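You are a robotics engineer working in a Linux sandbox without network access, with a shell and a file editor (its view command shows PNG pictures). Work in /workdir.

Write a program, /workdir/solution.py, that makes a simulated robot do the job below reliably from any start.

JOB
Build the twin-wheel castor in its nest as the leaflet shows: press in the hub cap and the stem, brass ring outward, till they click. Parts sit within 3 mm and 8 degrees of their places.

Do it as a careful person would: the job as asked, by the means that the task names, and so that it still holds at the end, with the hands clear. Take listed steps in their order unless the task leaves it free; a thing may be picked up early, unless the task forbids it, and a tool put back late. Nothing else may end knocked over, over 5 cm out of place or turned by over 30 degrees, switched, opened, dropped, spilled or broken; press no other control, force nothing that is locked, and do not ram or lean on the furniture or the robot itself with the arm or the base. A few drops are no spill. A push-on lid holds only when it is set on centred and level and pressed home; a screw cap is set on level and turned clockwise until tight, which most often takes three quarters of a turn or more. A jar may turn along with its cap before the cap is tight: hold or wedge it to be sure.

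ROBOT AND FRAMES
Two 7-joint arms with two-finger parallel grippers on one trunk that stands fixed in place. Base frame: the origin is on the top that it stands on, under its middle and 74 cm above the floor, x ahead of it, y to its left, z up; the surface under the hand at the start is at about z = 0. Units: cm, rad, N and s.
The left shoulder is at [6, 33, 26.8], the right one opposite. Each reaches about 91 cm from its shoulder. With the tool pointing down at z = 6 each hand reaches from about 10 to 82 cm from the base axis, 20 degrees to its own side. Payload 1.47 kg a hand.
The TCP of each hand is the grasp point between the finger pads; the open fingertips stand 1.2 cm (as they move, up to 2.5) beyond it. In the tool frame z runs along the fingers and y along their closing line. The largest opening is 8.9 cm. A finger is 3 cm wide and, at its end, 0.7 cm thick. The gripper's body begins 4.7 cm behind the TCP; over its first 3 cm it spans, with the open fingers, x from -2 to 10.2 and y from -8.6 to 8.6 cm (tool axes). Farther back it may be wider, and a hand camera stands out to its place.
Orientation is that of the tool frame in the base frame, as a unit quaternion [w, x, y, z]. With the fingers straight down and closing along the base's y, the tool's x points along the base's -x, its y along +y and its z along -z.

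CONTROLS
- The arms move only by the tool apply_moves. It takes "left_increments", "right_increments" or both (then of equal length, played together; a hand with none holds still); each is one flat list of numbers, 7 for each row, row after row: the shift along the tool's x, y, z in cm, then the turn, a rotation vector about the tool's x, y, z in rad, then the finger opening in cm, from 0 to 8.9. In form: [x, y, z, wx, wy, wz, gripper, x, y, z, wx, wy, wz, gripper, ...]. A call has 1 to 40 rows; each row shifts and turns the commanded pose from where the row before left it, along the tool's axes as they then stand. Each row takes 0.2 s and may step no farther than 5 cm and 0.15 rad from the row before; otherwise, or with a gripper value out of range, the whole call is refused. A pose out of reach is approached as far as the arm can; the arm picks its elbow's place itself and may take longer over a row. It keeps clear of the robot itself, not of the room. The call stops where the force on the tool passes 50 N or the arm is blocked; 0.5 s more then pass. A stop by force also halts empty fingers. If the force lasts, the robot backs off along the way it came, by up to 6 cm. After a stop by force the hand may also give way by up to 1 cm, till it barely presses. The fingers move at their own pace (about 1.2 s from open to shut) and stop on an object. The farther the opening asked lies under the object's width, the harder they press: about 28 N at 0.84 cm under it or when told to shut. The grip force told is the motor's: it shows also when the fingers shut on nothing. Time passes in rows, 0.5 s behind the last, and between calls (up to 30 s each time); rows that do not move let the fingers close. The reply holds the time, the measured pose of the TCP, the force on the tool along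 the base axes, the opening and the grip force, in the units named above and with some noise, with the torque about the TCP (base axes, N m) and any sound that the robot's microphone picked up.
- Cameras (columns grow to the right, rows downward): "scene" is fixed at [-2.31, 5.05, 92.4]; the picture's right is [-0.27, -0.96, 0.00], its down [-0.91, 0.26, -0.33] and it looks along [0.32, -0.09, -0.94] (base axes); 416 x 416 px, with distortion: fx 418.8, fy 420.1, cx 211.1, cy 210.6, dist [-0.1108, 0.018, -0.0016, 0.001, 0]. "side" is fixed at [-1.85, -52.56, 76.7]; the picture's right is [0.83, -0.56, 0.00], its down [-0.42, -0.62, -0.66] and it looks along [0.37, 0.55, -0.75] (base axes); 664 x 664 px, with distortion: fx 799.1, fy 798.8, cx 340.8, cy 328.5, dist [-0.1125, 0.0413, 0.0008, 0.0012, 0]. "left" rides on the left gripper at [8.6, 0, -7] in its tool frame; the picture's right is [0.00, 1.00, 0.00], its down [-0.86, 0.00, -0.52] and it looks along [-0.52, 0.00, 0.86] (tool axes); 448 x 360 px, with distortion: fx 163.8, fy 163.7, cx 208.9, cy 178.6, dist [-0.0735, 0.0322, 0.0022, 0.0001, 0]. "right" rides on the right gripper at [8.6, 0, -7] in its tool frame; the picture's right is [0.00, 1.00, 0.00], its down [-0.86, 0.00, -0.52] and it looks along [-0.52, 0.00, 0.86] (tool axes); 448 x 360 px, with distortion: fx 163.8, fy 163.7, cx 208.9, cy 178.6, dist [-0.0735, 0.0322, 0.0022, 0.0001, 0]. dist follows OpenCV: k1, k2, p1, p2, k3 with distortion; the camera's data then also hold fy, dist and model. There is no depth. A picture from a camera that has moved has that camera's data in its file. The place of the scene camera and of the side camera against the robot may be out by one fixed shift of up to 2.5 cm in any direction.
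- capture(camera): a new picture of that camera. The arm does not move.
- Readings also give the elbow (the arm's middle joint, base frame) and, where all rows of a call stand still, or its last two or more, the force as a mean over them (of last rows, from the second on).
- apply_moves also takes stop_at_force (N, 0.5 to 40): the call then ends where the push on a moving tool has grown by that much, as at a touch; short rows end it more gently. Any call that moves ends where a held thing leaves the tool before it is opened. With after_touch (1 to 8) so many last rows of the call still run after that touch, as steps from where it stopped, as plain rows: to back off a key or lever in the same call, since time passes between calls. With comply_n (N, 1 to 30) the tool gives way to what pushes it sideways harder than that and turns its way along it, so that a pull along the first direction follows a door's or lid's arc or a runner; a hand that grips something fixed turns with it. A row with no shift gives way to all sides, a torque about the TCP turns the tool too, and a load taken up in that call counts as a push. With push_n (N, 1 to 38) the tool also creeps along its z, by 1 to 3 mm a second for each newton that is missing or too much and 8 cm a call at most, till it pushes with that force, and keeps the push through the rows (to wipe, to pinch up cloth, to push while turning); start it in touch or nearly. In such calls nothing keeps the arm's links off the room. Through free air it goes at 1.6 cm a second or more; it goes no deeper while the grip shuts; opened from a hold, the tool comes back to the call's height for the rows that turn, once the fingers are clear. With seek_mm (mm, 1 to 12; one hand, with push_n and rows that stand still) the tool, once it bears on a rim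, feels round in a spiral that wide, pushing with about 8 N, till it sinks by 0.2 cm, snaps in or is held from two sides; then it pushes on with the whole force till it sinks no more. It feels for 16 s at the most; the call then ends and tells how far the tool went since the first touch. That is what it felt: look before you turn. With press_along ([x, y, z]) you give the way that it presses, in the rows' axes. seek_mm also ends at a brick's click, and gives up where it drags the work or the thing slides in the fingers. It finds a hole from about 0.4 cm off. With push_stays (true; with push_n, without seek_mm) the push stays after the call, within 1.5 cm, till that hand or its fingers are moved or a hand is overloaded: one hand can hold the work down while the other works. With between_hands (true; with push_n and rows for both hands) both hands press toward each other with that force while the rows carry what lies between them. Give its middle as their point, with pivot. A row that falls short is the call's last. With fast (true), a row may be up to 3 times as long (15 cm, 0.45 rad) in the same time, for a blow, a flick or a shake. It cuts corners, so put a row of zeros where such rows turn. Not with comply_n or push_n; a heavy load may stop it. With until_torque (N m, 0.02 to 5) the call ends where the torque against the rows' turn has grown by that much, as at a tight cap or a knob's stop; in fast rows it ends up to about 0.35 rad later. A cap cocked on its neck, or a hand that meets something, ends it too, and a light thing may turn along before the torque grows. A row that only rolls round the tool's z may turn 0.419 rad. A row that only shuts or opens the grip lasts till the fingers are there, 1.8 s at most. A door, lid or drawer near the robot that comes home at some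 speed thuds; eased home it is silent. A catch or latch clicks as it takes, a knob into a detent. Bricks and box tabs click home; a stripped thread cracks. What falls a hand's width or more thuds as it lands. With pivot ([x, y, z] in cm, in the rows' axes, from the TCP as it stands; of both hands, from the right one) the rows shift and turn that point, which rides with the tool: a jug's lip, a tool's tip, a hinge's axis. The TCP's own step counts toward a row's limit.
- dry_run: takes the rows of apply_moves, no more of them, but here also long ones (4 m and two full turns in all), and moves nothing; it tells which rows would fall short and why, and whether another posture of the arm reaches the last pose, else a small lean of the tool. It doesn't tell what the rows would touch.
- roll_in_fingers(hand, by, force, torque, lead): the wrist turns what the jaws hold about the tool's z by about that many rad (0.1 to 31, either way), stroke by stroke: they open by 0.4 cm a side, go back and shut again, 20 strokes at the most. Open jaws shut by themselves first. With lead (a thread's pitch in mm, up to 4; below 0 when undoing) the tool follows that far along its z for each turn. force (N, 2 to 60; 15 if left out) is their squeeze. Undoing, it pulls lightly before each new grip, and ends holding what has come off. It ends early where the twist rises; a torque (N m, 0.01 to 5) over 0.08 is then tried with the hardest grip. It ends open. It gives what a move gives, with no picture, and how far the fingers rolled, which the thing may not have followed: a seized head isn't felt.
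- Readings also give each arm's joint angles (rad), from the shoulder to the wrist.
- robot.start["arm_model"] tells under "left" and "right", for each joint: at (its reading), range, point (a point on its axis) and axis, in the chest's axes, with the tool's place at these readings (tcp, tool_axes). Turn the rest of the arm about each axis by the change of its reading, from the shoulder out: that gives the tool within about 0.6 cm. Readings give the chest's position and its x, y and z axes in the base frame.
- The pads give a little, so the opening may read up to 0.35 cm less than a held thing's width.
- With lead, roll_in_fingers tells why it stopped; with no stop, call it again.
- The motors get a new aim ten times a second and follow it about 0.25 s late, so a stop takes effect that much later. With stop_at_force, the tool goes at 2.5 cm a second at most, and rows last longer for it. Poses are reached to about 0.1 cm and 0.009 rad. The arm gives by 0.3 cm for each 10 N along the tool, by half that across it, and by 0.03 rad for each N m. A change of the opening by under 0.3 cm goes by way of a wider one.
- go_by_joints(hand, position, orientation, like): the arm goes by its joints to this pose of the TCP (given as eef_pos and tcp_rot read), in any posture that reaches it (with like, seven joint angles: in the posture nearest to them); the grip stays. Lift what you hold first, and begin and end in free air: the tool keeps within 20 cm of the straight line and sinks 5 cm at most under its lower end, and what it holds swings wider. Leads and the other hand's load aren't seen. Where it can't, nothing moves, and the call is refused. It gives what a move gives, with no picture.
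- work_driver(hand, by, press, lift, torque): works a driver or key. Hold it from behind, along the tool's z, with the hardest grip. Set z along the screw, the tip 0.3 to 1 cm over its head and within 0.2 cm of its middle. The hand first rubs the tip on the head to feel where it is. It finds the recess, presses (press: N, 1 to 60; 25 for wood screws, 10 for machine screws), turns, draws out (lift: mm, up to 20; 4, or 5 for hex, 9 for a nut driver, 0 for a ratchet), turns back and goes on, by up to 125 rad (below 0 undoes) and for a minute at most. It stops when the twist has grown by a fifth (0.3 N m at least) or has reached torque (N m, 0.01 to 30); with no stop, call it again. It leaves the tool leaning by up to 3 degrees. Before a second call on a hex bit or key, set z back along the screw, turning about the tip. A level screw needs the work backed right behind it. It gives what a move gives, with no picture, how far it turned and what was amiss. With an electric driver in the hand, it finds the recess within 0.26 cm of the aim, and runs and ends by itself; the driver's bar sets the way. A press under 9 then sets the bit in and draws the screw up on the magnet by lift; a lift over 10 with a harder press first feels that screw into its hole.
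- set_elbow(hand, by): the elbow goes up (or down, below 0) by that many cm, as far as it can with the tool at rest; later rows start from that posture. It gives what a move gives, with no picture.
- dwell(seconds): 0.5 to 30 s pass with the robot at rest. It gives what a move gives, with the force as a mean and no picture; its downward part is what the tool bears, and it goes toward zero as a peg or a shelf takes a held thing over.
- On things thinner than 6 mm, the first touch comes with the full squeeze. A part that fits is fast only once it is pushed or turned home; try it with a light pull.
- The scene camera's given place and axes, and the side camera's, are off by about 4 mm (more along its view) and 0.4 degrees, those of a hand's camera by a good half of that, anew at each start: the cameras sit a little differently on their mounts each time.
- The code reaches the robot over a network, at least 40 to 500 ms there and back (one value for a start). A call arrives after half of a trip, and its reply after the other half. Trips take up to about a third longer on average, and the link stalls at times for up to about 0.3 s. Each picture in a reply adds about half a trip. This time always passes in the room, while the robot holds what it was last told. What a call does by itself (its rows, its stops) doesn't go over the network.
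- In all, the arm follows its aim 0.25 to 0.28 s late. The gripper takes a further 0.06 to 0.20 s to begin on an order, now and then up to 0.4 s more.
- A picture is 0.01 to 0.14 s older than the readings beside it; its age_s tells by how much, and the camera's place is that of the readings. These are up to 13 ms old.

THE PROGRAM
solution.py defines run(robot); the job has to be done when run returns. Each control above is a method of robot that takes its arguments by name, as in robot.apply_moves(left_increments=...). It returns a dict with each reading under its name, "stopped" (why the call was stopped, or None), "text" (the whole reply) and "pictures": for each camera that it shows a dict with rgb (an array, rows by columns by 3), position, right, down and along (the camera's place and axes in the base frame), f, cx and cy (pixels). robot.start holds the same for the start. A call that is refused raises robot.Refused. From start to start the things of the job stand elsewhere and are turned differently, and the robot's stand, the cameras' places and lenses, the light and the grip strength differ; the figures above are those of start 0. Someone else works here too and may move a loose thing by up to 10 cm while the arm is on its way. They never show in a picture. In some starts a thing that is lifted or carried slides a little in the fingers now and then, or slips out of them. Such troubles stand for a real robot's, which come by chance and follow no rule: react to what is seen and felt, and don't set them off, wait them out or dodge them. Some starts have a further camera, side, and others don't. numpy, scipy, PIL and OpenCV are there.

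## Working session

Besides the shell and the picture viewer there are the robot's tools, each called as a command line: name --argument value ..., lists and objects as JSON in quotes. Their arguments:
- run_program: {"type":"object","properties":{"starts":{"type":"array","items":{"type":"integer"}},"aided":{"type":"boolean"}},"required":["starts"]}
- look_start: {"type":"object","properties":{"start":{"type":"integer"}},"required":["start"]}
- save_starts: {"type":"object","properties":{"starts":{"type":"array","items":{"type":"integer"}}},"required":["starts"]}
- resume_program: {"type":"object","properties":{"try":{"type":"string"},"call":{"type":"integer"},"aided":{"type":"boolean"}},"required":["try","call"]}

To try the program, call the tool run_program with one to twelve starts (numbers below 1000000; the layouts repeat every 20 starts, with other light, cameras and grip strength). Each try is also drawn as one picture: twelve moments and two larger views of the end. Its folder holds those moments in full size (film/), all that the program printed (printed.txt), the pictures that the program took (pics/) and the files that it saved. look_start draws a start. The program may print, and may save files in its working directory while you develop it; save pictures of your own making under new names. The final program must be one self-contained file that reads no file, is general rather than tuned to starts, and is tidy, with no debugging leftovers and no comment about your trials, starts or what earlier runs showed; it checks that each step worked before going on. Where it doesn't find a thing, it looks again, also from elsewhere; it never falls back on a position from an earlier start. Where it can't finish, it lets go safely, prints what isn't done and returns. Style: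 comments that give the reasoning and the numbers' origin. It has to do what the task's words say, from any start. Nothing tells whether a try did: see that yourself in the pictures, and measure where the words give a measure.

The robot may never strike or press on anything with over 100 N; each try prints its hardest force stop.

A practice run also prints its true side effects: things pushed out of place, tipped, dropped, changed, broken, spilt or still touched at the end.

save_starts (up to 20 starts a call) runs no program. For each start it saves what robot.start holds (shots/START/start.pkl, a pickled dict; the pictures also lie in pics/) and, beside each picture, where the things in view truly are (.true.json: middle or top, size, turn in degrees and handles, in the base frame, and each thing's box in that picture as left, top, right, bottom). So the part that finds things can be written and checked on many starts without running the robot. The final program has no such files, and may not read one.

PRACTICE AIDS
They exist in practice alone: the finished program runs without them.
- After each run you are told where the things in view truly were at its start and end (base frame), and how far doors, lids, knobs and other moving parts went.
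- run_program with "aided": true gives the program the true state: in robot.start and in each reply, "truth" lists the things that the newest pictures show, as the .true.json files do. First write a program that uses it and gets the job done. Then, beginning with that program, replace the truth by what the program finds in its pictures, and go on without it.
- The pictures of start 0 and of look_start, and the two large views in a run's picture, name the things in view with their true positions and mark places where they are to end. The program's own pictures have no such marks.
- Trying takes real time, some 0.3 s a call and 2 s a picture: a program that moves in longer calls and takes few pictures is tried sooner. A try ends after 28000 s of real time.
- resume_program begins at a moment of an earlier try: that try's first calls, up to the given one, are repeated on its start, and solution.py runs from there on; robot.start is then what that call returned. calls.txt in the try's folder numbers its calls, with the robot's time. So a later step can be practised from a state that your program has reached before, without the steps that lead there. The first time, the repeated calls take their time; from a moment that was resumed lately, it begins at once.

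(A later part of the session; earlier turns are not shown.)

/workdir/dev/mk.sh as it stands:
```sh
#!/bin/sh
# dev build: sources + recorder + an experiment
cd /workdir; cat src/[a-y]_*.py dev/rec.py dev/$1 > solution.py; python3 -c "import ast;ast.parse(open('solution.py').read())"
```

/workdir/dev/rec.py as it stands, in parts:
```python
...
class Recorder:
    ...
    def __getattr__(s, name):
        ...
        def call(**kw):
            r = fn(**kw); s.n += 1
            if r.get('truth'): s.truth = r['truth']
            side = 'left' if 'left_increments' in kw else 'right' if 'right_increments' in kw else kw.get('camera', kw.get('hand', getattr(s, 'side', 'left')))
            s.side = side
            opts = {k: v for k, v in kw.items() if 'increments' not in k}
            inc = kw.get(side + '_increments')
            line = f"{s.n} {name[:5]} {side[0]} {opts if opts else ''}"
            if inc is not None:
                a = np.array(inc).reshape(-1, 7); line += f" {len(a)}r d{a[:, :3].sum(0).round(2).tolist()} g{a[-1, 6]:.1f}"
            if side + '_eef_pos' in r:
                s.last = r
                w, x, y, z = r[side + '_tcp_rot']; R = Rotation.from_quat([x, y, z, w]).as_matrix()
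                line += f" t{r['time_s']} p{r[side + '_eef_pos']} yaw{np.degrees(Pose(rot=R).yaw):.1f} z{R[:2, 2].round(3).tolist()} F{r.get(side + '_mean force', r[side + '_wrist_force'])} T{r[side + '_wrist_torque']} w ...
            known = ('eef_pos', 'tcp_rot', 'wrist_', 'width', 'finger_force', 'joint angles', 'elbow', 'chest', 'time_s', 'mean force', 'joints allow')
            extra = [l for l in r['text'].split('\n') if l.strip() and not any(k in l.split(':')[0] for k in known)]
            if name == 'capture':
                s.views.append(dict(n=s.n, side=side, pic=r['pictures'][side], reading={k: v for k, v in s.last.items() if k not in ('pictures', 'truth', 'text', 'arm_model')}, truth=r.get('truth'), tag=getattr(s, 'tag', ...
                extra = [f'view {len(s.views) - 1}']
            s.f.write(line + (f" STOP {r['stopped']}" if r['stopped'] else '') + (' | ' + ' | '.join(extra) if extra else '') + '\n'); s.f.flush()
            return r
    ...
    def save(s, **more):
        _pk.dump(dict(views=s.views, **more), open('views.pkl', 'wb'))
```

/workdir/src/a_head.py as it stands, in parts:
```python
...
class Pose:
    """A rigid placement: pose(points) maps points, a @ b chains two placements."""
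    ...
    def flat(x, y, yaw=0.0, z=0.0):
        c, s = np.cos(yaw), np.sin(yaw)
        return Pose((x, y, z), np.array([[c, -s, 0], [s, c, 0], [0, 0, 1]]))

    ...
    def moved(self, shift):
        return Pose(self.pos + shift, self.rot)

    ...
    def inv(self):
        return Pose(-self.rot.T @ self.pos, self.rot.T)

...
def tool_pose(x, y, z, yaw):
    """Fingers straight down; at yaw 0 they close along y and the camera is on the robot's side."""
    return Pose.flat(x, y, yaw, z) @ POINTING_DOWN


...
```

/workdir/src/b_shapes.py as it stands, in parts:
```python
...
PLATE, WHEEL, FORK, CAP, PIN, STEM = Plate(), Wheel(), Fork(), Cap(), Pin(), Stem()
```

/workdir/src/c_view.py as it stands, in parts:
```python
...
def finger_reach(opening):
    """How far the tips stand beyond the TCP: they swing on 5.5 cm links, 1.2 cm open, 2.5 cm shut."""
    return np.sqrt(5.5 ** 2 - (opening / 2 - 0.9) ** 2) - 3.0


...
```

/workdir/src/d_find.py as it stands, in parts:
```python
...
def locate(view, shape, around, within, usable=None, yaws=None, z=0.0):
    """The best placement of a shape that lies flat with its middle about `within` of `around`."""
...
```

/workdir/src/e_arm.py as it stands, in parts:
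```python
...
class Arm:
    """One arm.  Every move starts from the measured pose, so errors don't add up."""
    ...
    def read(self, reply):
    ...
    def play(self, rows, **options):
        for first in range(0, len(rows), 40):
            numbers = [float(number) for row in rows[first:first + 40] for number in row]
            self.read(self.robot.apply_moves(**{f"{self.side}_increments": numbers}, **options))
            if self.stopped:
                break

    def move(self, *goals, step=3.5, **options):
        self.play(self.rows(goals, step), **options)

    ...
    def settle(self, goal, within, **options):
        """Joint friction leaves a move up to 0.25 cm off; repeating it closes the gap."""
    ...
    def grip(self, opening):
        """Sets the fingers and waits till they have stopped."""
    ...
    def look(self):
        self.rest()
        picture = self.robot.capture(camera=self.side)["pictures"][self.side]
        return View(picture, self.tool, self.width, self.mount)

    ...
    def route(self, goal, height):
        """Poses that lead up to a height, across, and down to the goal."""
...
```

run_program --starts '[0]' --aided true

```text
start 0: the program ran to its end; ended at 369 s after 278 calls; force stops 1, the hardest at 54 N; side effects: castor cap is still touched; picture: runs/009_start0/film.png
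truly, at the start (base frame, cm): axle pin middle [21.0, 4.9, 3.0], turned -33.0 degrees; tyred wheel middle [34.5, 5.7, 0.8], turned 59.0 degrees; tyred wheel middle [35.1, -17.9, 0.8], turned 167.0 degrees; castor fork middle [32.5, 16.7, 0.9], turned 112.0 degrees; hub cap middle [30.0, -29.6, 0.6], turned 143.0 degrees; castor stem middle [28.6, -24.1, 0.7], turned 3.0 degrees; leaflet middle [60.0, 1.8, 13.3], turned -85.0 degrees
truly, at the end (base frame, cm): axle pin middle [32.9, -3.1, 3.7], turned -35.0 degrees; tyred wheel middle [32.9, -3.0, 5.3], turned 147.0 degrees; tyred wheel middle [32.9, -3.1, 2.0], turned 167.0 degrees; castor fork middle [33.4, -4.3, 3.7], turned -1.0 degrees; hub cap middle [32.9, -3.1, 6.7], turned 143.0 degrees; castor stem middle [28.6, -24.1, 0.7], turned 3.0 degrees; leaflet middle [60.0, 1.8, 13.3], turned -85.0 degrees
): the force on the tool changed by as much as was asked; the commanded pose now lies on the row's line, as far along as the tool got
   truth [(' pin', [32.9, -3.0, 3.7], 0), ('heel', [32.9, -3.0, 2.0], 0)]
fork [32.5, 16.7, 0.9] [([31.71, 17.72], 17.0, 0.6), ([31.66, 17.74], 17.3, 0.53), ([31.7, 17.73], 16.6, 0.53)] held [-0.3   0.52  2.51] w 4.82 27.3
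   [-0.09  0.01  6.95] [0.  0.5 0.4] None
   [ 0.05 -0.02  6.73] [ 0.3  0.6 -0.5] None
   [0.03 0.08 6.47] [-0.1 -0.5 -0.1] None
   [-0.09  0.01  6.08] [-0.1 -0.4  0.1] None
   [-0.   -0.04  5.97] [-0.1  0.3 -0.2] None
   [0.04 0.11 5.73] [ 0.1 -0.7 -0.2] None
   [0.01 0.   5.15] [ 0.1 -0.7  0.4] None
   [ 0.1 -0.1  4.3] [0.  0.3 0. ] None
   [-0.09  0.02  3.51] [-0.8  0.1 -0.5] None
   [0.03 0.03 2.96] [0.  1.  0.1] None
   [-0.04 -0.    2.75] [1.  0.3 0. ] stopped in row 6 (left hand): the force on the tool changed by as much as was asked; the commanded pose now lies on the row's line, as far along as the tool got
   truth [(' pin', [33.0, -3.0, 3.7], 0), ('heel', [33.0, -3.0, 2.0], 0), ('fork', [33.5, -4.2, 3.7], 90)]
wheel [34.5, 5.7, 0.8] [([34.44, 5.66], 0.0, 0.57), ([34.47, 5.69], 0.0, 0.71), ([34.57, 5.58], 0.0, 0.73)] held [-0.06  0.06  3.44] w 4.91 27.7
   [-0.09 -0.04  6.84] [ 0.5 -0.1 -0.3] None
   [0.08 0.01 6.73] [ 0.8 -0.1  0.2] None
   [-0.04 -0.01  6.49] [0.4 0.1 0.1] None
   [-0.   -0.11  6.14] [1.  0.2 0. ] None
   [ 0.06 -0.02  5.98] [ 0.  -0.2 -0.2] None
   [-0.09  0.01  5.7 ] [ 0.1 -0.1 -0.4] None
   [ 0.01 -0.09  5.02] [ 0.7  0.8 -0.6] None
   [ 0.11 -0.04  4.49] [-0.6  0.8  5.2] None
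   [ 0.1  -0.03  4.48] [ 0.  -1.4  0.8] stopped in row 5 (left hand): the force on the tool changed by as much as was asked; the commanded pose now lies on the row's line, as far along as the tool got
   truth [(' pin', [33.0, -3.0, 3.7], 0), ('heel', [33.0, -2.9, 5.3], 0), ('heel', [33.0, -3.0, 2.0], 0), ('fork', [33.5, -4.2, 3.7], 90)]
hub cap [30.0, -29.6, 0.6] [([30.01, -29.52], -0.0, 0.93), ([30.02, -29.59], -0.0, 0.78), ([30.01, -29.59], -0.0, 0.67)] held [-0.11  0.03  2.77] w 2.35 27.7
   [-0.03  0.02  6.9 ] [ 0.  -0.6 -0.5] None
   [ 0.04 -0.09  6.65] [-0.5 -0.2  0.3] None
   [0.09 0.03 6.47] [ 0.1 -0.3 -0.9] None
   [ 0.06 -0.01  6.25] [ 0.3 -0.6 -0.7] None
   [0.01 0.   6.23] [1.3 0.4 4.4] None
   [-0.05  0.01  6.11] [ 0.  -0.9  1.2] stopped in row 6 (right hand): the force on the tool changed by as much as was asked; the commanded pose now lies on the row's line, as far along as the tool got
```

```bash
cd /workdir/runs/009_start0; head -45 printed.txt | cut -c1-200; grep -n -i "sound\|STOP\|click" log.txt | cut -c1-420
```

```text
left [ 0.1971  0.0174  0.0131 -0.0034 -0.0019 -0.0005] [32.995 -3.     0.   ] -0.0036 22 23 0.24
right [ 0.1696  0.1686 -0.3017 -0.001  -0.0012 -0.0013] [32.996 -3.02   0.   ] -0.0024 22 24 0.16
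axle pin [21.0, 4.9, 3.0] [([21.01, 5.08], -0.0, 0.74), ([20.98, 5.1], -0.0, 0.65), ([21.0, 5.1], -0.0, 0.66)] held [-0.    0.02  5.82] w 0.81 27.4
   [0.11 0.   1.41] [ 0.3  0.2 -0.9] None
   [-0.08 -0.14  1.33] [-0.2  0.2  0.3] None
   [-0.06  0.03  0.89] [-0.1  0.  -0.2] None
   [ 0.04 -0.    0.76] [0.  0.8 2.1] None
   [ 0.08 -0.01  0.75] [-0.8  3.1  7.3] None
   [-0.    0.05  0.75] [-0.8  0.  -1.1] stopped in row 6 (left hand): the force on the tool changed by as much as was asked; the commanded pose now lies on the row's line, as far along as the tool got
   truth [(' pin', [32.9, -3.0, 3.7], 0)]
wheel [35.1, -17.9, 0.8] [([35.13, -17.86], -0.0, 0.67), ([35.12, -17.89], -0.0, 0.75), ([35.07, -17.9], 0.0, 0.71)] held [-0.03  0.01  2.51] w 4.93 27.0
   [-0.04 -0.02  7.18] [0.2 0.2 0.4] None
   [ 0.09 -0.08  6.52] [-0.1 -0.2 -0.7] None
   [-0.03 -0.07  6.47] [ 0.6 -0.1 -0.3] None
   [0.02 0.07 6.21] [ 0.2  0.6 -0.5] None
   [-0.08  0.1   6.04] [ 0.2  0.5 -0.1] None
   [-0.05  0.04  5.62] [-0.7 -0.9 -0.2] None
   [ 0.06 -0.09  4.96] [ 0.1 -0.1  0. ] None
   [ 0.03 -0.01  4.31] [ 0.   0.2 -0.9] None
   [ 0.07 -0.05  3.51] [-0.9 -0.5  0.8] None
   [-0.02  0.01  2.94] [ 0.5 -0.9 -0.4] None
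   [-0.07 -0.06  2.11] [ 0.5 -0.5 -0.4] None
   [0.1  0.09 1.67] [-0.8 -0.3  0. ] None
   [-0.01 -0.02  1.25] [ 0.8 -0.5  2.2] stopped in row 9 (right hand): the force on the tool changed by as much as was asked; the commanded pose now lies on the row's line, as far along as the tool go
   truth [(' pin', [32.9, -3.0, 3.7], 0), ('heel', [32.9, -3.0, 2.0], 0)]
fork [32.5, 16.7, 0.9] [([31.71, 17.72], 17.0, 0.6), ([31.66, 17.74], 17.3, 0.53), ([31.7, 17.73], 16.6, 0.53)] held [-0.3   0.52  2.51] w 4.82 27.3
   [-0.09  0.01  6.95] [0.  0.5 0.4] None
   [ 0.05 -0.02  6.73] [ 0.3  0.6 -0.5] None
   [0.03 0.08 6.47] [-0.1 -0.5 -0.1] None
   [-0.09  0.01  6.08] [-0.1 -0.4  0.1] None
   [-0.   -0.04  5.97] [-0.1  0.3 -0.2] None
   [0.04 0.11 5.73] [ 0.1 -0.7 -0.2] None
   [0.01 0.   5.15] [ 0.1 -0.7  0.4] None
   [ 0.1 -0.1  4.3] [0.  0.3 0. ] None
   [-0.09  0.02  3.51] [-0.8  0.1 -0.5] None
   [0.03 0.03 2.96] [0.  1.  0.1] None
   [-0.04 -0.    2.75] [1.  0.3 0. ] stopped in row 6 (left hand): the force on the tool changed by as much as was asked; the commanded pose now lies on the row's line, as far along as the tool got
   truth [(' pin', [33.0, -3.0, 3.7], 0), ('heel', [33.0, -3.0, 2.0], 0), ('fork', [33.5, -4.2, 3.7], 90)]
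wheel [34.5, 5.7, 0.8] [([34.44, 5.66], 0.0, 0.57), ([34.47, 5.69], 0.0, 0.71), ([34.57, 5.58], 0.0, 0.73)] held [-0.06  0.06  3.44] w 4.91 27.7
   [-0.09 -0.04  6.84] [ 0.5 -0.1 -0.3] None
   [0.08 0.01 6.73] [ 0.8 -0.1  0.2] None
   [-0.04 -0.01  6.49] [0.4 0.1 0.1] None
   [-0.   -0.11  6.14] [1.  0.2 0. ] None
   [ 0.06 -0.02  5.98] [ 0.  -0.2 -0.2] None
   [-0.09  0.01  5.7 ] [ 0.1 -0.1 -0.4] None
55:54 apply l {'stop_at_force': 8} 6r d[0.04, 0.04, 2.97] g2.8 t98.4 p[21.01, 5.11, 5.82] yaw90.2 z[0.004, 0.007] F[-0.7, 0.2, -0.3] T[0.0, 0.02, -0.01] w2.83 f0.0 j7 -0.26
83:82 apply l {'stop_at_force': 8} 3r d[-0.01, 0.0, 0.2] g0.0 t125.4 p[33.08, -2.99, 7.23] yaw90.2 z[0.007, -0.001] F[0.3, 0.2, -0.9] T[0.0, 0.03, 0.0] w0.81 f27.5 j7 -0.92
84:83 apply l {'stop_at_force': 8} 3r d[0.0, 0.07, 0.21] g0.0 t126.7 p[32.97, -3.09, 7.15] yaw89.6 z[-0.006, -0.008] F[-0.2, 0.2, 0.3] T[0.02, -0.02, 0.02] w0.81 f28.2 j7 -0.94
85:84 apply l {'stop_at_force': 8} 4r d[-0.1, -0.04, 0.38] g0.0 t128.2 p[32.92, -2.97, 6.71] yaw89.6 z[0.006, -0.0] F[-0.1, 0.0, -0.2] T[0.02, -0.03, -0.02] w0.81 f27.5 j7 -0.93
86:85 apply l {'stop_at_force': 8} 3r d[0.02, -0.09, 0.19] g0.0 t129.4 p[33.08, -3.01, 6.58] yaw90.1 z[-0.004, 0.001] F[0.0, 0.8, 2.1] T[0.0, 0.01, 0.01] w0.81 f28.1 j7 -0.94
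87:86 apply l {'stop_at_force': 8} 4r d[-0.02, 0.07, 0.31] g0.0 t130.9 p[33.06, -3.01, 6.57] yaw89.7 z[0.006, -0.0] F[-0.8, 3.1, 7.3] T[0.11, 0.06, 0.01] w0.81 f28.1 j7 -0.94
88:87 apply l {'stop_at_force': 8} 6r d[-0.02, 0.05, 0.55] g0.0 t132.7 p[32.98, -2.95, 6.57] yaw89.7 z[0.006, -0.0] F[-0.8, 0.0, -1.1] T[0.0, -0.01, 0.0] w0.81 f28.3 j7 -0.93 STOP stopped in row 6 (left hand): the force on the tool changed by as much as was asked; the commanded pose now lies on the row's line, as far along as the tool got | stopped in row 6 (left hand): the force on the tool changed by as much as was
102:100 apply r {'stop_at_force': 8} 6r d[-0.03, -0.06, 2.98] g7.0 t152.8 p[35.25, -17.81, 2.52] yaw-90.2 z[-0.001, 0.001] F[0.4, 0.4, 0.7] T[0.03, 0.0, 0.02] w7.04 f0.1 j7 -0.14
131:129 apply r {'stop_at_force': 8} 3r d[0.03, 0.03, 0.23] g0.0 t180.5 p[32.97, -3.0, 9.69] yaw-90.2 z[-0.008, -0.006] F[0.2, 0.2, 0.4] T[0.01, -0.03, 0.01] w4.93 f27.3 j7 0.15
132:130 apply r {'stop_at_force': 8} 5r d[0.03, 0.03, 0.48] g0.0 t182.1 p[33.07, -3.05, 9.03] yaw-90.2 z[-0.0, -0.008] F[-0.1, -0.2, -0.7] T[-0.01, -0.03, -0.02] w4.93 f27.0 j7 0.15
133:131 apply r {'stop_at_force': 8} 2r d[0.08, -0.07, 0.07] g0.0 t183.2 p[32.97, -3.05, 8.98] yaw-90.2 z[-0.007, -0.007] F[0.6, -0.1, -0.3] T[0.06, -0.01, 0.0] w4.93 f27.6 j7 0.15
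134:132 apply r {'stop_at_force': 8} 3r d[0.08, 0.03, 0.27] g0.0 t184.6 p[33.02, -2.91, 8.72] yaw-90.2 z[-0.007, -0.007] F[0.2, 0.6, -0.5] T[-0.01, 0.02, 0.0] w4.93 f27.6 j7 0.15
135:133 apply r {'stop_at_force': 8} 3r d[-0.06, -0.02, 0.26] g0.0 t185.8 p[32.9, -2.87, 8.55] yaw-90.2 z[-0.0, -0.008] F[0.2, 0.5, -0.1] T[-0.01, -0.01, -0.03] w4.93 f27.1 j7 0.16
136:134 apply r {'stop_at_force': 8} 4r d[-0.1, 0.1, 0.34] g0.0 t187.3 p[32.93, -2.93, 8.13] yaw-90.2 z[-0.0, -0.008] F[-0.7, -0.9, -0.2] T[0.01, 0.0, 0.0] w4.93 f27.0 j7 0.16
137:135 apply r {'stop_at_force': 8} 7r d[-0.04, 0.07, 0.62] g0.0 t189.4 p[33.07, -3.07, 7.47] yaw-90.2 z[-0.01, -0.007] F[0.1, -0.1, 0.0] T[0.01, -0.02, -0.02] w4.93 f27.0 j7 0.15
138:136 apply r {'stop_at_force': 8} 7r d[0.1, -0.07, 0.66] g0.0 t191.4 p[33.01, -3.0, 6.82] yaw-90.2 z[0.003, -0.0] F[0.0, 0.2, -0.9] T[0.01, 0.01, -0.01] w4.93 f26.9 j7 0.16
139:137 apply r {'stop_at_force': 8} 8r d[0.03, -0.01, 0.71] g0.0 t193.7 p[33.07, -3.03, 6.02] yaw-90.2 z[-0.007, -0.007] F[-0.9, -0.5, 0.8] T[-0.01, -0.02, -0.01] w4.93 f27.5 j7 0.16
140:138 apply r {'stop_at_force': 8} 7r d[0.06, -0.07, 0.61] g0.0 t195.8 p[32.98, -2.97, 5.45] yaw-90.2 z[-0.007, -0.007] F[0.5, -0.9, -0.4] T[-0.01, 0.03, -0.03] w4.93 f26.8 j7 0.16
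141:139 apply r {'stop_at_force': 8} 8r d[0.0, 0.02, 0.74] g0.0 t198.1 p[32.91, -3.02, 4.62] yaw-90.2 z[-0.0, -0.011] F[0.5, -0.5, -0.4] T[-0.01, -0.03, 0.02] w4.93 f27.2 j7 0.17
142:140 apply r {'stop_at_force': 8} 7r d[0.05, 0.09, 0.61] g0.0 t200.1 p[33.11, -2.88, 4.18] yaw-90.2 z[-0.008, -0.008] F[-0.8, -0.3, 0.0] T[-0.01, -0.02, 0.0] w4.93 f27.4 j7 0.17
143:141 apply r {'stop_at_force': 8} 9r d[-0.09, -0.11, 0.87] g0.0 t202.7 p[32.98, -3.0, 3.76] yaw-90.2 z[-0.003, -0.006] F[0.8, -0.5, 2.2] T[-0.04, -0.04, -0.02] w4.93 f27.3 j7 0.17 STOP stopped in row 9 (right hand): the force on the tool changed by as much as was asked; the commanded pose now lies on the row's line, as far along as the tool got | stopped in row 9 (right hand): the force on the tool changed by as m
158:155 apply l {'stop_at_force': 8} 7r d[0.01, -0.01, 3.06] g6.8 t224.2 p[32.14, 17.53, 2.49] yaw107.0 z[-0.002, 0.001] F[0.4, -0.2, 0.5] T[-0.01, -0.04, -0.02] w6.8 f0.0 j7 0.07
180:177 apply l {'stop_at_force': 8} 2r d[-0.03, 0.01, 0.15] g0.0 t246.0 p[33.44, -3.28, 9.46] yaw90.5 z[-0.004, -0.004] F[0.0, 0.5, 0.4] T[-0.03, -0.01, 0.02] w4.82 f27.3 j7 -0.07
181:178 apply l {'stop_at_force': 8} 3r d[0.0, -0.08, 0.25] g0.0 t247.3 p[33.58, -3.31, 9.24] yaw90.0 z[-0.006, -0.003] F[0.3, 0.6, -0.5] T[0.03, 0.03, -0.01] w4.82 f27.4 j7 -0.07
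182:179 apply l {'stop_at_force': 8} 3r d[-0.03, 0.06, 0.28] g0.0 t248.5 p[33.54, -3.2, 8.98] yaw90.5 z[0.004, -0.007] F[-0.1, -0.5, -0.1] T[-0.01, -0.02, 0.02] w4.82 f27.5 j7 -0.06
183:180 apply l {'stop_at_force': 8} 3r d[0.08, 0.02, 0.27] g0.0 t249.9 p[33.43, -3.28, 8.59] yaw90.2 z[-0.003, -0.006] F[-0.1, -0.4, 0.1] T[-0.01, 0.02, -0.01] w4.82 f27.7 j7 -0.06
184:181 apply l {'stop_at_force': 8} 2r d[0.0, -0.09, 0.13] g0.0 t251.0 p[33.52, -3.32, 8.48] yaw90.2 z[-0.001, -0.007] F[-0.1, 0.3, -0.2] T[0.0, -0.04, 0.0] w4.82 f27.5 j7 -0.06
185:182 apply l {'stop_at_force': 8} 3r d[-0.04, -0.0, 0.27] g0.0 t252.2 p[33.56, -3.17, 8.24] yaw90.2 z[-0.001, -0.007] F[0.1, -0.7, -0.2] T[0.01, 0.01, 0.02] w4.82 f27.8 j7 -0.06
186:183 apply l {'stop_at_force': 8} 8r d[0.11, 0.04, 0.73] g0.0 t254.5 p[33.53, -3.28, 7.66] yaw90.2 z[-0.001, -0.007] F[0.1, -0.7, 0.4] T[0.01, 0.03, 0.02] w4.82 f28.2 j7 -0.05
187:184 apply l {'stop_at_force': 8} 9r d[-0.0, 0.01, 0.85] g0.0 t257.0 p[33.62, -3.4, 6.81] yaw90.6 z[0.001, 0.001] F[0.0, 0.3, 0.0] T[0.01, -0.03, 0.0] w4.82 f27.7 j7 -0.03
188:185 apply l {'stop_at_force': 8} 8r d[-0.12, 0.1, 0.7] g0.0 t259.3 p[33.43, -3.27, 6.02] yaw90.2 z[0.0, -0.006] F[-0.8, 0.1, -0.5] T[0.01, -0.02, 0.01] w4.82 f28.0 j7 -0.02
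189:186 apply l {'stop_at_force': 8} 7r d[0.01, -0.09, 0.61] g0.0 t261.3 p[33.55, -3.26, 5.47] yaw90.2 z[-0.001, -0.004] F[0.0, 1.0, 0.1] T[0.01, -0.01, 0.02] w4.82 f27.7 j7 -0.02
190:187 apply l {'stop_at_force': 8} 8r d[0.02, 0.03, 0.76] g0.0 t263.2 p[33.48, -3.29, 5.26] yaw90.2 z[-0.001, -0.004] F[1.0, 0.3, 0.0] T[0.02, -0.03, 0.0] w4.82 f27.4 j7 -0.01 STOP stopped in row 6 (left hand): the force on the tool changed by as much as was asked; the commanded pose now lies on the row's line, as far along as the tool got | stopped in row 6 (left hand): the force on the tool changed by as much as 
204:200 apply l {'stop_at_force': 8} 6r d[0.02, -0.05, 2.98] g7.0 t278.9 p[34.43, 5.65, 3.05] yaw2.4 z[0.0, -0.01] F[-0.4, 2.0, 2.6] T[-0.07, 0.0, 0.01] w6.97 f0.0 j7 -1.49 STOP stopped in row 6 (left hand): the force on the tool changed by as much as was asked; the commanded pose now lies on the row's line, as far along as the tool got | stopped in row 6 (left hand): the force on the tool changed by as much as was a
208:204 apply l  1r d[-0.05, 0.05, 0.37] g7.0 t282.5 p[34.35, 5.62, 2.93] yaw2.6 z[0.001, -0.036] F[0.1, 1.9, 0.6] T[-0.03, 0.02, 0.01] w6.97 f0.1 j7 -1.48 STOP stopped in row 1 (left hand): the force on the tool passed its limit at 54 N (the readings are from after the stop); the commanded pose is now the measured one | stops so far: 1, the hardest at 54 N | stopped in row 1 (left hand): the force on the tool passed
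209:205 dwell l {'seconds': 0.5} t283.6 p[34.36, 5.67, 2.97] yaw2.6 z[0.001, -0.022] F[-1.63, 1.84, 1.72] T[-0.04, 0.01, -0.09] w6.97 f0.1 j7 -1.48 | stops so far: 1, the hardest at 54 N
211:207 apply l  3r d[0.0, 0.0, 0.0] g0.0 t285.8 p[34.51, 5.61, 3.44] yaw2.8 z[0.001, -0.028] F[-1.44, 3.27, 9.75] T[-0.18, 0.04, -0.05] w4.91 f27.6 j7 -1.49 | stops so far: 1, the hardest at 54 N
212:208 apply l  3r d[0.0, 0.0, 0.0] g0.0 t287.1 p[34.51, 5.61, 3.44] yaw2.8 z[0.001, -0.028] F[-1.89, 5.39, 12.23] T[-0.2, 0.0, -0.01] w4.91 f27.4 j7 -1.49 | stops so far: 1, the hardest at 54 N
213:209 dwell l {'seconds': 0.5} t288.2 p[34.51, 5.61, 3.44] yaw2.8 z[0.001, -0.028] F[-1.96, 5.47, 12.55] T[-0.21, 0.02, -0.08] w4.91 f27.7 j7 -1.49 | stops so far: 1, the hardest at 54 N
215:211 apply l  3r d[0.01, -0.22, -8.0] g0.0 t289.9 p[34.38, 5.71, 11.11] yaw2.8 z[-0.002, -0.02] F[0.3, 0.1, 0.3] T[0.03, 0.03, -0.02] w4.91 f27.8 j7 -1.56 | stops so far: 1, the hardest at 54 N
216:212 dwell l {'seconds': 0.5} t291.0 p[34.39, 5.7, 11.08] yaw2.8 z[-0.002, -0.02] F[-0.19, 0.07, -0.28] T[-0.01, 0.0, 0.01] w4.91 f27.5 j7 -1.56 | stops so far: 1, the hardest at 54 N
218:214 apply l  14r d[6.34, -5.0, -0.06] g0.0 t294.8 p[33.06, -3.0, 10.88] yaw89.7 z[0.028, -0.006] F[0.3, 0.2, 0.1] T[-0.01, 0.04, -0.01] w4.91 f27.5 j7 -0.10 | stops so far: 1, the hardest at 54 N
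219:215 apply l  1r d[0.06, 0.11, 0.24] g0.0 t295.6 p[32.93, -3.11, 10.7] yaw90.0 z[0.031, 0.003] F[0.4, 0.1, -0.9] T[0.03, -0.02, 0.0] w4.91 f27.8 j7 -0.08 | stops so far: 1, the hardest at 54 N
220:216 apply l  1r d[-0.05, -0.03, 0.06] g0.0 t296.5 p[33.03, -3.16, 10.7] yaw89.5 z[0.03, 0.004] F[0.2, -0.2, -0.2] T[-0.03, -0.01, 0.0] w4.91 f27.8 j7 -0.09 | stops so far: 1, the hardest at 54 N
221:217 apply l  1r d[-0.1, 0.08, 0.06] g0.0 t297.4 p[32.9, -2.96, 10.69] yaw90.0 z[0.028, -0.006] F[-0.9, 1.3, -0.5] T[-0.03, 0.0, 0.04] w4.91 f27.6 j7 -0.08 | stops so far: 1, the hardest at 54 N
222:218 apply l  1r d[0.1, -0.06, 0.05] g0.0 t298.3 p[32.96, -3.14, 10.65] yaw90.0 z[0.028, -0.006] F[-0.4, 0.9, -0.3] T[-0.01, -0.02, 0.0] w4.91 f28.0 j7 -0.08 | stops so far: 1, the hardest at 54 N
223:219 apply l  1r d[-0.08, 0.0, 0.01] g0.0 t299.1 p[32.94, -3.04, 10.63] yaw89.5 z[0.021, 0.004] F[-0.1, 0.6, 0.2] T[0.0, -0.01, 0.01] w4.91 f27.9 j7 -0.10 | stops so far: 1, the hardest at 54 N
224:220 apply l  1r d[0.02, -0.02, -0.01] g0.0 t300.0 p[32.97, -3.16, 10.61] yaw89.5 z[0.031, 0.003] F[-1.5, 1.0, 0.2] T[-0.02, -0.05, -0.02] w4.91 f27.6 j7 -0.09 | stops so far: 1, the hardest at 54 N
225:221 apply l  1r d[-0.1, 0.01, -0.03] g0.0 t300.9 p[32.93, -2.9, 10.69] yaw90.0 z[0.028, -0.006] F[1.1, 0.7, -0.4] T[0.01, -0.04, 0.06] w4.91 f27.3 j7 -0.09 | stops so far: 1, the hardest at 54 N
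226:222 apply l  1r d[0.16, -0.03, 0.05] g0.0 t301.7 p[33.01, -3.07, 10.7] yaw90.0 z[0.031, 0.003] F[0.6, -0.3, -0.2] T[-0.01, 0.0, 0.01] w4.91 f27.5 j7 -0.08 | stops so far: 1, the hardest at 54 N
227:223 dwell l {'seconds': 0.5} t302.9 p[33.0, -3.04, 10.69] yaw90.0 z[0.031, 0.003] F[0.01, 0.33, -0.34] T[-0.02, -0.02, -0.02] w4.91 f27.8 j7 -0.08 | stops so far: 1, the hardest at 54 N
229:225 apply l {'stop_at_force': 8} 4r d[0.02, 0.05, 0.3] g0.0 t304.6 p[32.87, -3.08, 10.28] yaw89.5 z[0.028, -0.006] F[0.5, -0.1, -0.3] T[0.01, 0.05, -0.06] w4.91 f27.9 j7 -0.08 | stops so far: 1, the hardest at 54 N
230:226 apply l {'stop_at_force': 8} 2r d[-0.03, -0.08, 0.14] g0.0 t305.7 p[33.05, -3.06, 10.17] yaw89.8 z[0.024, 0.004] F[0.8, -0.1, 0.2] T[0.0, -0.03, 0.0] w4.91 f27.3 j7 -0.08 | stops so far: 1, the hardest at 54 N
231:227 apply l {'stop_at_force': 8} 3r d[-0.0, 0.1, 0.28] g0.0 t307.0 p[32.9, -3.07, 9.93] yaw89.8 z[0.034, -0.0] F[0.4, 0.1, 0.1] T[0.03, -0.02, 0.0] w4.91 f27.3 j7 -0.07 | stops so far: 1, the hardest at 54 N
232:228 apply l {'stop_at_force': 8} 3r d[-0.01, -0.05, 0.29] g0.0 t308.2 p[32.97, -3.18, 9.58] yaw89.9 z[0.024, 0.004] F[1.0, 0.2, 0.0] T[-0.01, 0.01, 0.01] w4.91 f26.9 j7 -0.07 | stops so far: 1, the hardest at 54 N
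233:229 apply l {'stop_at_force': 8} 3r d[-0.12, 0.02, 0.19] g0.0 t309.5 p[33.01, -3.04, 9.42] yaw89.8 z[0.03, -0.01] F[0.0, -0.2, -0.2] T[0.02, 0.0, 0.04] w4.91 f27.6 j7 -0.07 | stops so far: 1, the hardest at 54 N
234:230 apply l {'stop_at_force': 8} 3r d[0.01, 0.06, 0.28] g0.0 t310.8 p[32.88, -3.05, 9.14] yaw89.5 z[0.024, 0.001] F[0.1, -0.1, -0.4] T[0.02, 0.03, -0.02] w4.91 f27.8 j7 -0.07 | stops so far: 1, the hardest at 54 N
235:231 apply l {'stop_at_force': 8} 8r d[0.01, -0.06, 0.7] g0.0 t313.0 p[32.96, -3.16, 8.46] yaw90.0 z[0.031, 0.003] F[0.7, 0.8, -0.6] T[0.02, 0.0, -0.02] w4.91 f27.7 j7 -0.05 | stops so far: 1, the hardest at 54 N
236:232 apply l {'stop_at_force': 8} 8r d[-0.1, 0.02, 0.72] g0.0 t315.3 p[33.04, -3.09, 7.93] yaw90.0 z[0.035, -0.001] F[-0.6, 0.8, 5.2] T[-0.01, -0.03, 0.01] w4.91 f27.4 j7 -0.04 | stops so far: 1, the hardest at 54 N
237:233 apply l {'stop_at_force': 8} 9r d[-0.03, 0.11, 0.89] g0.0 t317.1 p[33.05, -3.07, 7.92] yaw89.7 z[0.03, -0.004] F[0.0, -1.4, 0.8] T[-0.02, 0.0, -0.02] w4.91 f27.3 j7 -0.05 STOP stopped in row 5 (left hand): the force on the tool changed by as much as was asked; the commanded pose now lies on the row's line, as far along as the tool got | stops so far: 1, the hardest at 54 N | stopped in row 5 (left hand): the 
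238:234 dwell l {'seconds': 0.5} t318.2 p[33.01, -2.93, 7.93] yaw89.7 z[0.023, -0.003] F[-0.12, 0.03, 0.37] T[0.03, 0.0, 0.01] w4.91 f28.1 j7 -0.06 | stops so far: 1, the hardest at 54 N
240:236 apply l  3r d[0.0, 0.0, 0.0] g6.5 t320.2 p[33.01, -2.93, 7.93] yaw89.7 z[0.023, -0.003] F[0.07, -0.16, -0.15] T[0.0, 0.01, 0.0] w6.54 f0.0 j7 -0.06 | stops so far: 1, the hardest at 54 N
241:237 apply l  3r d[0.02, -0.18, -8.0] g6.5 t321.5 p[32.91, -2.93, 15.84] yaw89.7 z[0.025, -0.006] F[-0.4, 0.6, -0.5] T[0.01, 0.03, -0.01] w6.54 f0.1 j7 -0.15 | stops so far: 1, the hardest at 54 N
242:238 dwell l {'seconds': 0.5} t322.6 p[32.9, -2.95, 15.83] yaw89.7 z[0.023, -0.003] F[-0.14, 0.17, -0.01] T[0.0, 0.04, -0.01] w6.54 f0.0 j7 -0.15 | stops so far: 1, the hardest at 54 N
244:240 apply l  20r d[-44.91, 4.84, -14.17] g6.5 t327.6 p[28.21, 42.03, 30.07] yaw90.2 z[0.003, -0.006] F[0.3, -0.2, -0.8] T[-0.01, 0.01, 0.0] w6.54 f0.1 j7 -0.70 | stops so far: 1, the hardest at 54 N
246:241 apply r  10r d[12.14, 2.01, 18.67] g4.4 t330.3 p[29.82, -29.48, 11.03] yaw-90.2 z[-0.003, 0.0] F[-0.1, -0.3, 0.4] T[0.0, 0.02, -0.02] w4.45 f0.0 j7 -0.45 | stops so far: 1, the hardest at 54 N
247:242 dwell r {'seconds': 0.5} t331.4 p[29.84, -29.49, 11.06] yaw-90.2 z[0.0, 0.003] F[0.14, 0.14, -0.36] T[-0.01, -0.01, 0.02] w4.45 f0.1 j7 -0.45 | stops so far: 1, the hardest at 54 N
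249:244 apply r  2r d[-0.04, 0.17, 5.32] g4.4 t332.9 p[30.0, -29.6, 5.81] yaw-89.8 z[-0.004, -0.004] F[0.1, -0.9, 0.3] T[0.03, 0.0, 0.01] w4.45 f0.0 j7 -0.48 | stops so far: 1, the hardest at 54 N
250:245 apply r  1r d[0.08, 0.01, 0.07] g4.4 t333.7 p[30.1, -29.47, 5.6] yaw-89.9 z[0.0, -0.003] F[0.1, 0.5, 0.2] T[-0.04, 0.0, 0.01] w4.45 f0.1 j7 -0.48 | stops so far: 1, the hardest at 54 N
251:246 apply r  1r d[-0.05, -0.09, -0.14] g4.4 t334.6 p[30.05, -29.59, 5.73] yaw-89.8 z[0.001, 0.004] F[-0.1, -0.6, -0.5] T[-0.02, 0.0, -0.02] w4.45 f0.0 j7 -0.49 | stops so far: 1, the hardest at 54 N
252:247 apply r {'stop_at_force': 8} 6r d[0.06, -0.04, 2.99] g4.4 t336.5 p[29.98, -29.51, 2.74] yaw-90.4 z[0.0, 0.003] F[-0.5, 0.7, -0.1] T[0.01, 0.0, -0.01] w4.45 f0.0 j7 -0.49 | stops so far: 1, the hardest at 54 N
253:248 apply r  1r d[-0.01, 0.03, -0.0] g4.4 t337.4 p[30.1, -29.5, 2.79] yaw-89.8 z[-0.001, -0.004] F[-0.7, 0.5, 0.1] T[-0.04, 0.0, -0.05] w4.45 f0.1 j7 -0.49 | stops so far: 1, the hardest at 54 N
254:249 apply r  1r d[-0.02, -0.09, 0.05] g4.4 t338.2 p[29.94, -29.46, 2.65] yaw-89.8 z[-0.0, 0.003] F[-0.7, 0.0, -0.1] T[0.01, 0.0, 0.02] w4.45 f0.0 j7 -0.50 | stops so far: 1, the hardest at 54 N
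255:250 apply r  1r d[-0.06, 0.07, -0.09] g4.4 t339.1 p[30.03, -29.61, 2.77] yaw-90.4 z[0.003, 0.003] F[0.7, 0.6, -0.2] T[0.02, -0.02, -0.02] w4.45 f0.1 j7 -0.50 | stops so far: 1, the hardest at 54 N
256:251 apply r  1r d[0.09, -0.02, 0.03] g4.4 t339.9 p[30.07, -29.49, 2.75] yaw-89.8 z[0.0, -0.006] F[1.0, -0.1, 0.9] T[0.01, 0.01, 0.01] w4.45 f0.1 j7 -0.49 | stops so far: 1, the hardest at 54 N
257:252 dwell r {'seconds': 0.5} t341.1 p[29.98, -29.47, 2.76] yaw-89.8 z[0.0, -0.006] F[-0.34, -0.1, -0.26] T[-0.02, 0.02, -0.02] w4.45 f0.0 j7 -0.49 | stops so far: 1, the hardest at 54 N
259:254 apply r  3r d[0.0, 0.0, 0.0] g0.0 t343.3 p[29.98, -29.47, 2.77] yaw-89.8 z[0.0, -0.006] F[-0.08, 0.23, 0.22] T[-0.02, -0.03, 0.02] w2.35 f28.0 j7 -0.49 | stops so far: 1, the hardest at 54 N
260:255 apply r  3r d[0.0, 0.0, 0.0] g0.0 t344.6 p[29.98, -29.47, 2.77] yaw-89.8 z[0.0, -0.006] F[-0.17, -0.01, 0.12] T[-0.01, -0.01, 0.0] w2.35 f27.8 j7 -0.49 | stops so far: 1, the hardest at 54 N
261:256 dwell r {'seconds': 0.5} t345.7 p[29.98, -29.47, 2.77] yaw-89.8 z[0.0, -0.006] F[-0.19, 0.15, 0.28] T[0.0, 0.01, 0.01] w2.35 f27.7 j7 -0.49 | stops so far: 1, the hardest at 54 N
263:258 apply r  3r d[-0.05, -0.0, -8.0] g0.0 t347.4 p[30.05, -29.48, 10.68] yaw-89.8 z[0.0, -0.006] F[0.4, 0.7, -0.4] T[-0.01, -0.01, 0.0] w2.35 f28.0 j7 -0.45 | stops so far: 1, the hardest at 54 N
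264:259 dwell r {'seconds': 0.5} t348.5 p[30.04, -29.51, 10.68] yaw-89.8 z[0.0, -0.006] F[0.13, -0.14, -0.19] T[-0.01, 0.02, -0.01] w2.35 f27.7 j7 -0.45 | stops so far: 1, the hardest at 54 N
266:261 apply r  10r d[26.6, 2.94, 0.21] g0.0 t351.5 p[32.96, -3.1, 10.66] yaw-90.3 z[-0.0, -0.003] F[0.7, -0.2, 0.3] T[0.02, -0.01, 0.0] w2.35 f27.7 j7 0.14 | stops so far: 1, the hardest at 54 N
267:262 apply r  1r d[0.2, 0.0, 0.69] g0.0 t352.4 p[32.88, -2.73, 9.97] yaw-89.8 z[-0.001, -0.004] F[-0.4, -0.2, 0.2] T[-0.01, 0.01, -0.01] w2.35 f28.0 j7 0.14 | stops so far: 1, the hardest at 54 N
268:263 apply r  1r d[-0.17, 0.09, 0.0] g0.0 t353.2 p[33.03, -2.94, 9.87] yaw-90.3 z[-0.0, -0.003] F[-0.7, 0.4, -0.1] T[0.04, 0.01, 0.01] w2.35 f27.9 j7 0.14 | stops so far: 1, the hardest at 54 N
269:264 apply r  1r d[0.04, -0.06, -0.1] g0.0 t354.1 p[32.95, -2.84, 9.99] yaw-90.3 z[0.006, -0.014] F[0.3, 0.3, -0.2] T[0.03, 0.02, 0.04] w2.35 f27.8 j7 0.15 | stops so far: 1, the hardest at 54 N
270:265 apply r  1r d[-0.06, 0.02, 0.02] g0.0 t354.9 p[32.95, -2.86, 10.0] yaw-89.8 z[0.001, -0.001] F[-0.7, -0.2, -0.3] T[-0.01, -0.01, 0.03] w2.35 f28.0 j7 0.14 | stops so far: 1, the hardest at 54 N
271:266 apply r  1r d[-0.04, 0.02, 0.03] g0.0 t355.8 p[32.95, -2.84, 9.89] yaw-90.3 z[-0.004, -0.013] F[0.3, -0.1, -0.5] T[-0.01, 0.02, 0.02] w2.35 f27.6 j7 0.15 | stops so far: 1, the hardest at 54 N
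272:267 apply r  1r d[-0.06, 0.02, -0.08] g0.0 t356.7 p[33.07, -2.91, 10.02] yaw-89.8 z[-0.0, 0.003] F[-0.4, -0.5, 0.7] T[0.06, -0.02, 0.0] w2.35 f27.6 j7 0.13 | stops so far: 1, the hardest at 54 N
273:268 apply r  1r d[0.01, -0.1, 0.05] g0.0 t357.5 p[32.95, -2.88, 9.98] yaw-90.3 z[-0.001, -0.01] F[-0.5, 0.4, -0.9] T[0.0, 0.0, 0.0] w2.35 f28.0 j7 0.14 | stops so far: 1, the hardest at 54 N
274:269 dwell r {'seconds': 0.5} t358.7 p[32.91, -2.92, 9.97] yaw-90.3 z[-0.001, -0.007] F[-0.04, -0.05, -0.31] T[-0.01, 0.0, 0.03] w2.35 f27.7 j7 0.14 | stops so far: 1, the hardest at 54 N
276:271 apply r {'stop_at_force': 8} 3r d[0.02, 0.06, 0.25] g0.0 t360.3 p[32.94, -2.87, 9.67] yaw-90.3 z[-0.001, -0.007] F[0.0, -0.6, -0.5] T[0.02, 0.0, -0.02] w2.35 f27.8 j7 0.15 | stops so far: 1, the hardest at 54 N
277:272 apply r {'stop_at_force': 8} 3r d[-0.03, 0.03, 0.2] g0.0 t361.5 p[33.01, -2.98, 9.42] yaw-89.8 z[-0.001, -0.01] F[-0.5, -0.2, 0.3] T[-0.02, 0.01, 0.01] w2.35 f28.3 j7 0.14 | stops so far: 1, the hardest at 54 N
278:273 apply r {'stop_at_force': 8} 3r d[0.08, -0.04, 0.2] g0.0 t362.8 p[33.06, -2.88, 9.24] yaw-90.3 z[0.0, 0.0] F[0.1, -0.3, -0.9] T[-0.01, 0.02, 0.0] w2.35 f28.1 j7 0.15 | stops so far: 1, the hardest at 54 N
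279:274 apply r {'stop_at_force': 8} 3r d[-0.02, -0.09, 0.27] g0.0 t364.1 p[33.02, -2.91, 9.02] yaw-90.2 z[0.003, -0.006] F[0.3, -0.6, -0.7] T[0.05, 0.03, 0.0] w2.35 f28.5 j7 0.15 | stops so far: 1, the hardest at 54 N
280:275 apply r {'stop_at_force': 8} 4r d[0.01, -0.05, 0.3] g0.0 t365.5 p[32.96, -2.9, 9.0] yaw-90.2 z[0.007, -0.004] F[1.3, 0.4, 4.4] T[0.02, 0.01, 0.0] w2.35 f28.0 j7 0.15 | stops so far: 1, the hardest at 54 N
281:276 apply r {'stop_at_force': 8} 6r d[0.0, 0.0, 0.53] g0.0 t367.6 p[32.91, -2.89, 8.88] yaw-90.1 z[0.001, -0.004] F[0.0, -0.9, 1.2] T[0.0, -0.01, 0.04] w2.35 f27.5 j7 0.15 STOP stopped in row 6 (right hand): the force on the tool changed by as much as was asked; the commanded pose now lies on the row's line, as far along as the tool got | heard: snap | stops so far: 1, the hardest at 54 N | stopped in row 6 (righ
282:277 dwell r {'seconds': 0.5} t368.7 p[32.89, -2.97, 8.88] yaw-90.1 z[-0.0, -0.003] F[1.99, 0.3, -0.33] T[0.01, -0.21, -0.01] w2.35 f27.5 j7 0.15 | stops so far: 1, the hardest at 54 N
```

View /workdir/runs/009_start0/film.png

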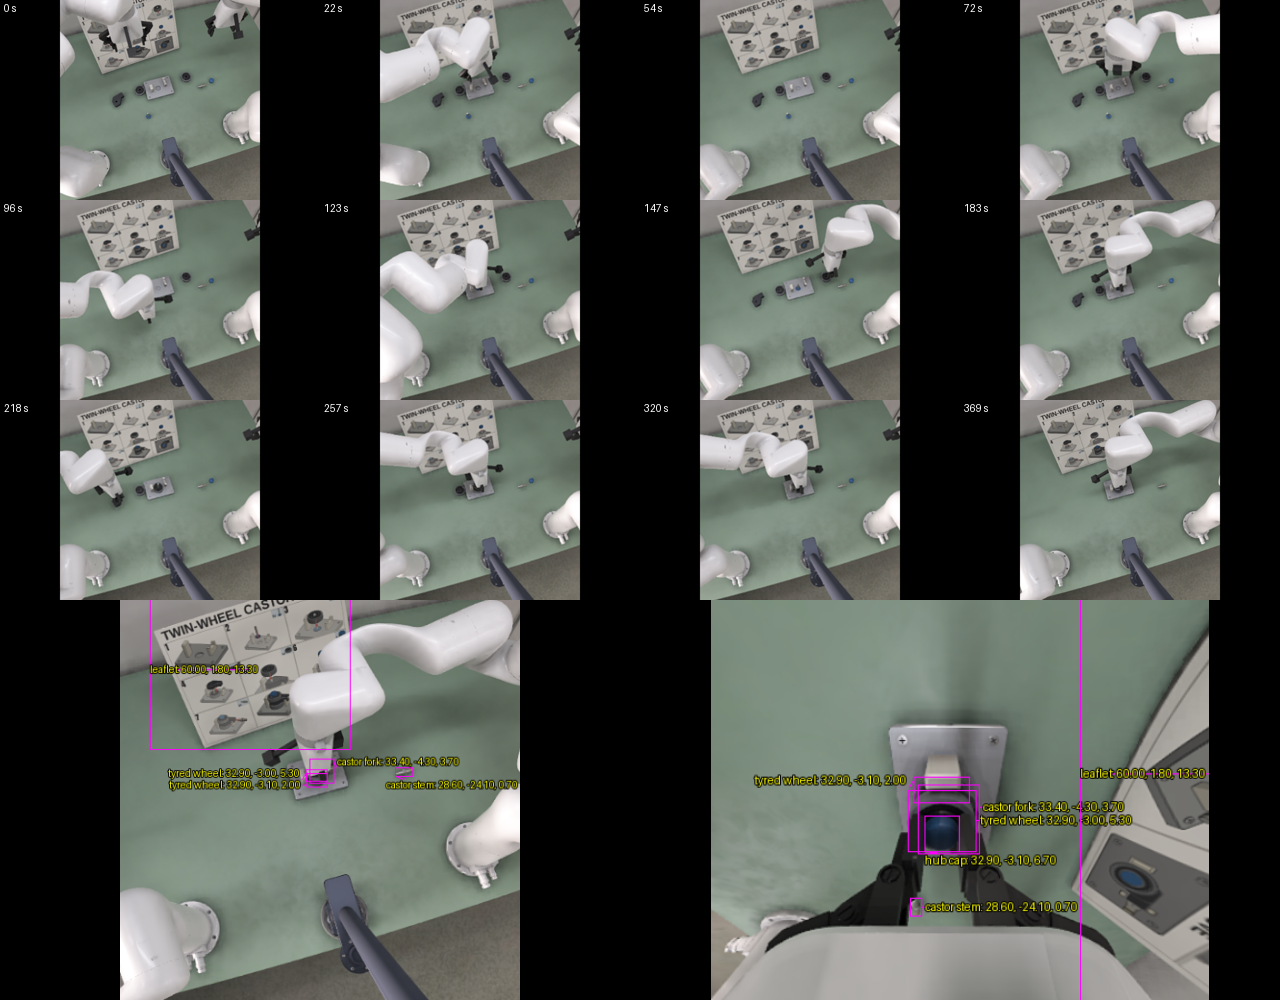

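```bash
cd /workdir; python3 - <<'E'
p='dev/rec.py'; s=open(p).read()
s=s.replace("'joints allow')","'joints allow', 'stops so far', 'stopped in row')")
s=s.replace("""(f" STOP {r['stopped']}" if r['stopped'] else '')""","""(f" STOP {r['stopped'].split(':',1)[-1][:60]}" if r['stopped'] else '')""")
s=s.replace("""opts = {k: v for k, v in kw.items() if 'increments' not in k}""","""opts = {k[:7]: v for k, v in kw.items() if 'increments' not in k and k not in ('seconds','camera')}""")
open(p,'w').write(s)
E
cat > dev/x3.py <<'E'

def run(robot):
    rec=Recorder(robot)
    try: explore(rec)
    except Exception: print(_tb.format_exc())
    rec.save()
def explore(rec):
    a=Arm(rec,'right'); a.mount=np.array([ 0.1696,0.1686,-0.3017,-0.001,-0.0012,-0.0013]); a.nest=Pose.flat(33,-3.01)
    a.grip(4); a.move(a.tool.moved([0,0,6])); a.look()
    shape,seat,tip,width=STEM,2.95,0.2,1.1
    a.opening=3.5
    a.move(*a.route(tool_pose(28.6,-24.1,11,-np.pi/2),13))
    v=a.look(); s=locate(v,shape,np.array([28.6,-24.1]),1.0)
    g=tool_pose(*s.pose([0,-1.9,0])[:2],tip+finger_reach(width),s.pose.yaw-np.pi/2)
    a.move(g.moved([0,0,3])); a.move(g,step=0.5,stop_at_force=8); a.settle(g,0.08)
    v=a.look(); s2=locate(v,shape,s.middle,0.4,yaws=[s.pose.yaw])
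    a.grip(0)
    v=a.look(); s3=locate(v,shape,s.middle,0.4,yaws=[s.pose.yaw])
    held=a.tool.inv@s3.pose
    print([(q.pose.pos[:2].round(2).tolist(),round(float(np.degrees(q.pose.yaw)),1),round(float(q.quality),2)) for q in (s,s2,s3)],'held',held.pos.round(2),'w',a.width,a.squeeze)
    a.move(a.tool.moved([0,0,8])); a.look()
    def at(x,y,z): return a.nest@Pose((x,y,z))@held.inv
    a.move(*a.route(at(1.8,-8,seat),13)); a.look(); a.settle(at(1.8,-7.2,seat),0.06); a.look()
    for k in range(16):
        a.play([[0.25/3,0,0,0,0,0,0]]*3,stop_at_force=20)
        p=a.nest.inv@a.tool@held
        print('  ',p.pos.round(2),a.force,bool(a.stopped),a.width,'heard' in a.text)
        if 'heard' in a.text or np.linalg.norm(a.force)>35 or a.stopped: break
    a.look()
    for k in range(3):
        a.play([[-0.1,0,0,0,0,0,0]]*2,stop_at_force=5)
        p=a.nest.inv@a.tool@held
        print(' back',p.pos.round(2),a.force,bool(a.stopped),a.width,'heard' in a.text)
        if a.stopped: break
    a.grip(3); a.move(a.tool.moved([0,-1,0]),a.tool.moved([0,-1,8])); a.look()
    a.move(*a.route(tool_pose(33,-8,10,0),14)); a.look()
E
dev/mk.sh x3.py
```

```text
(no output)
```

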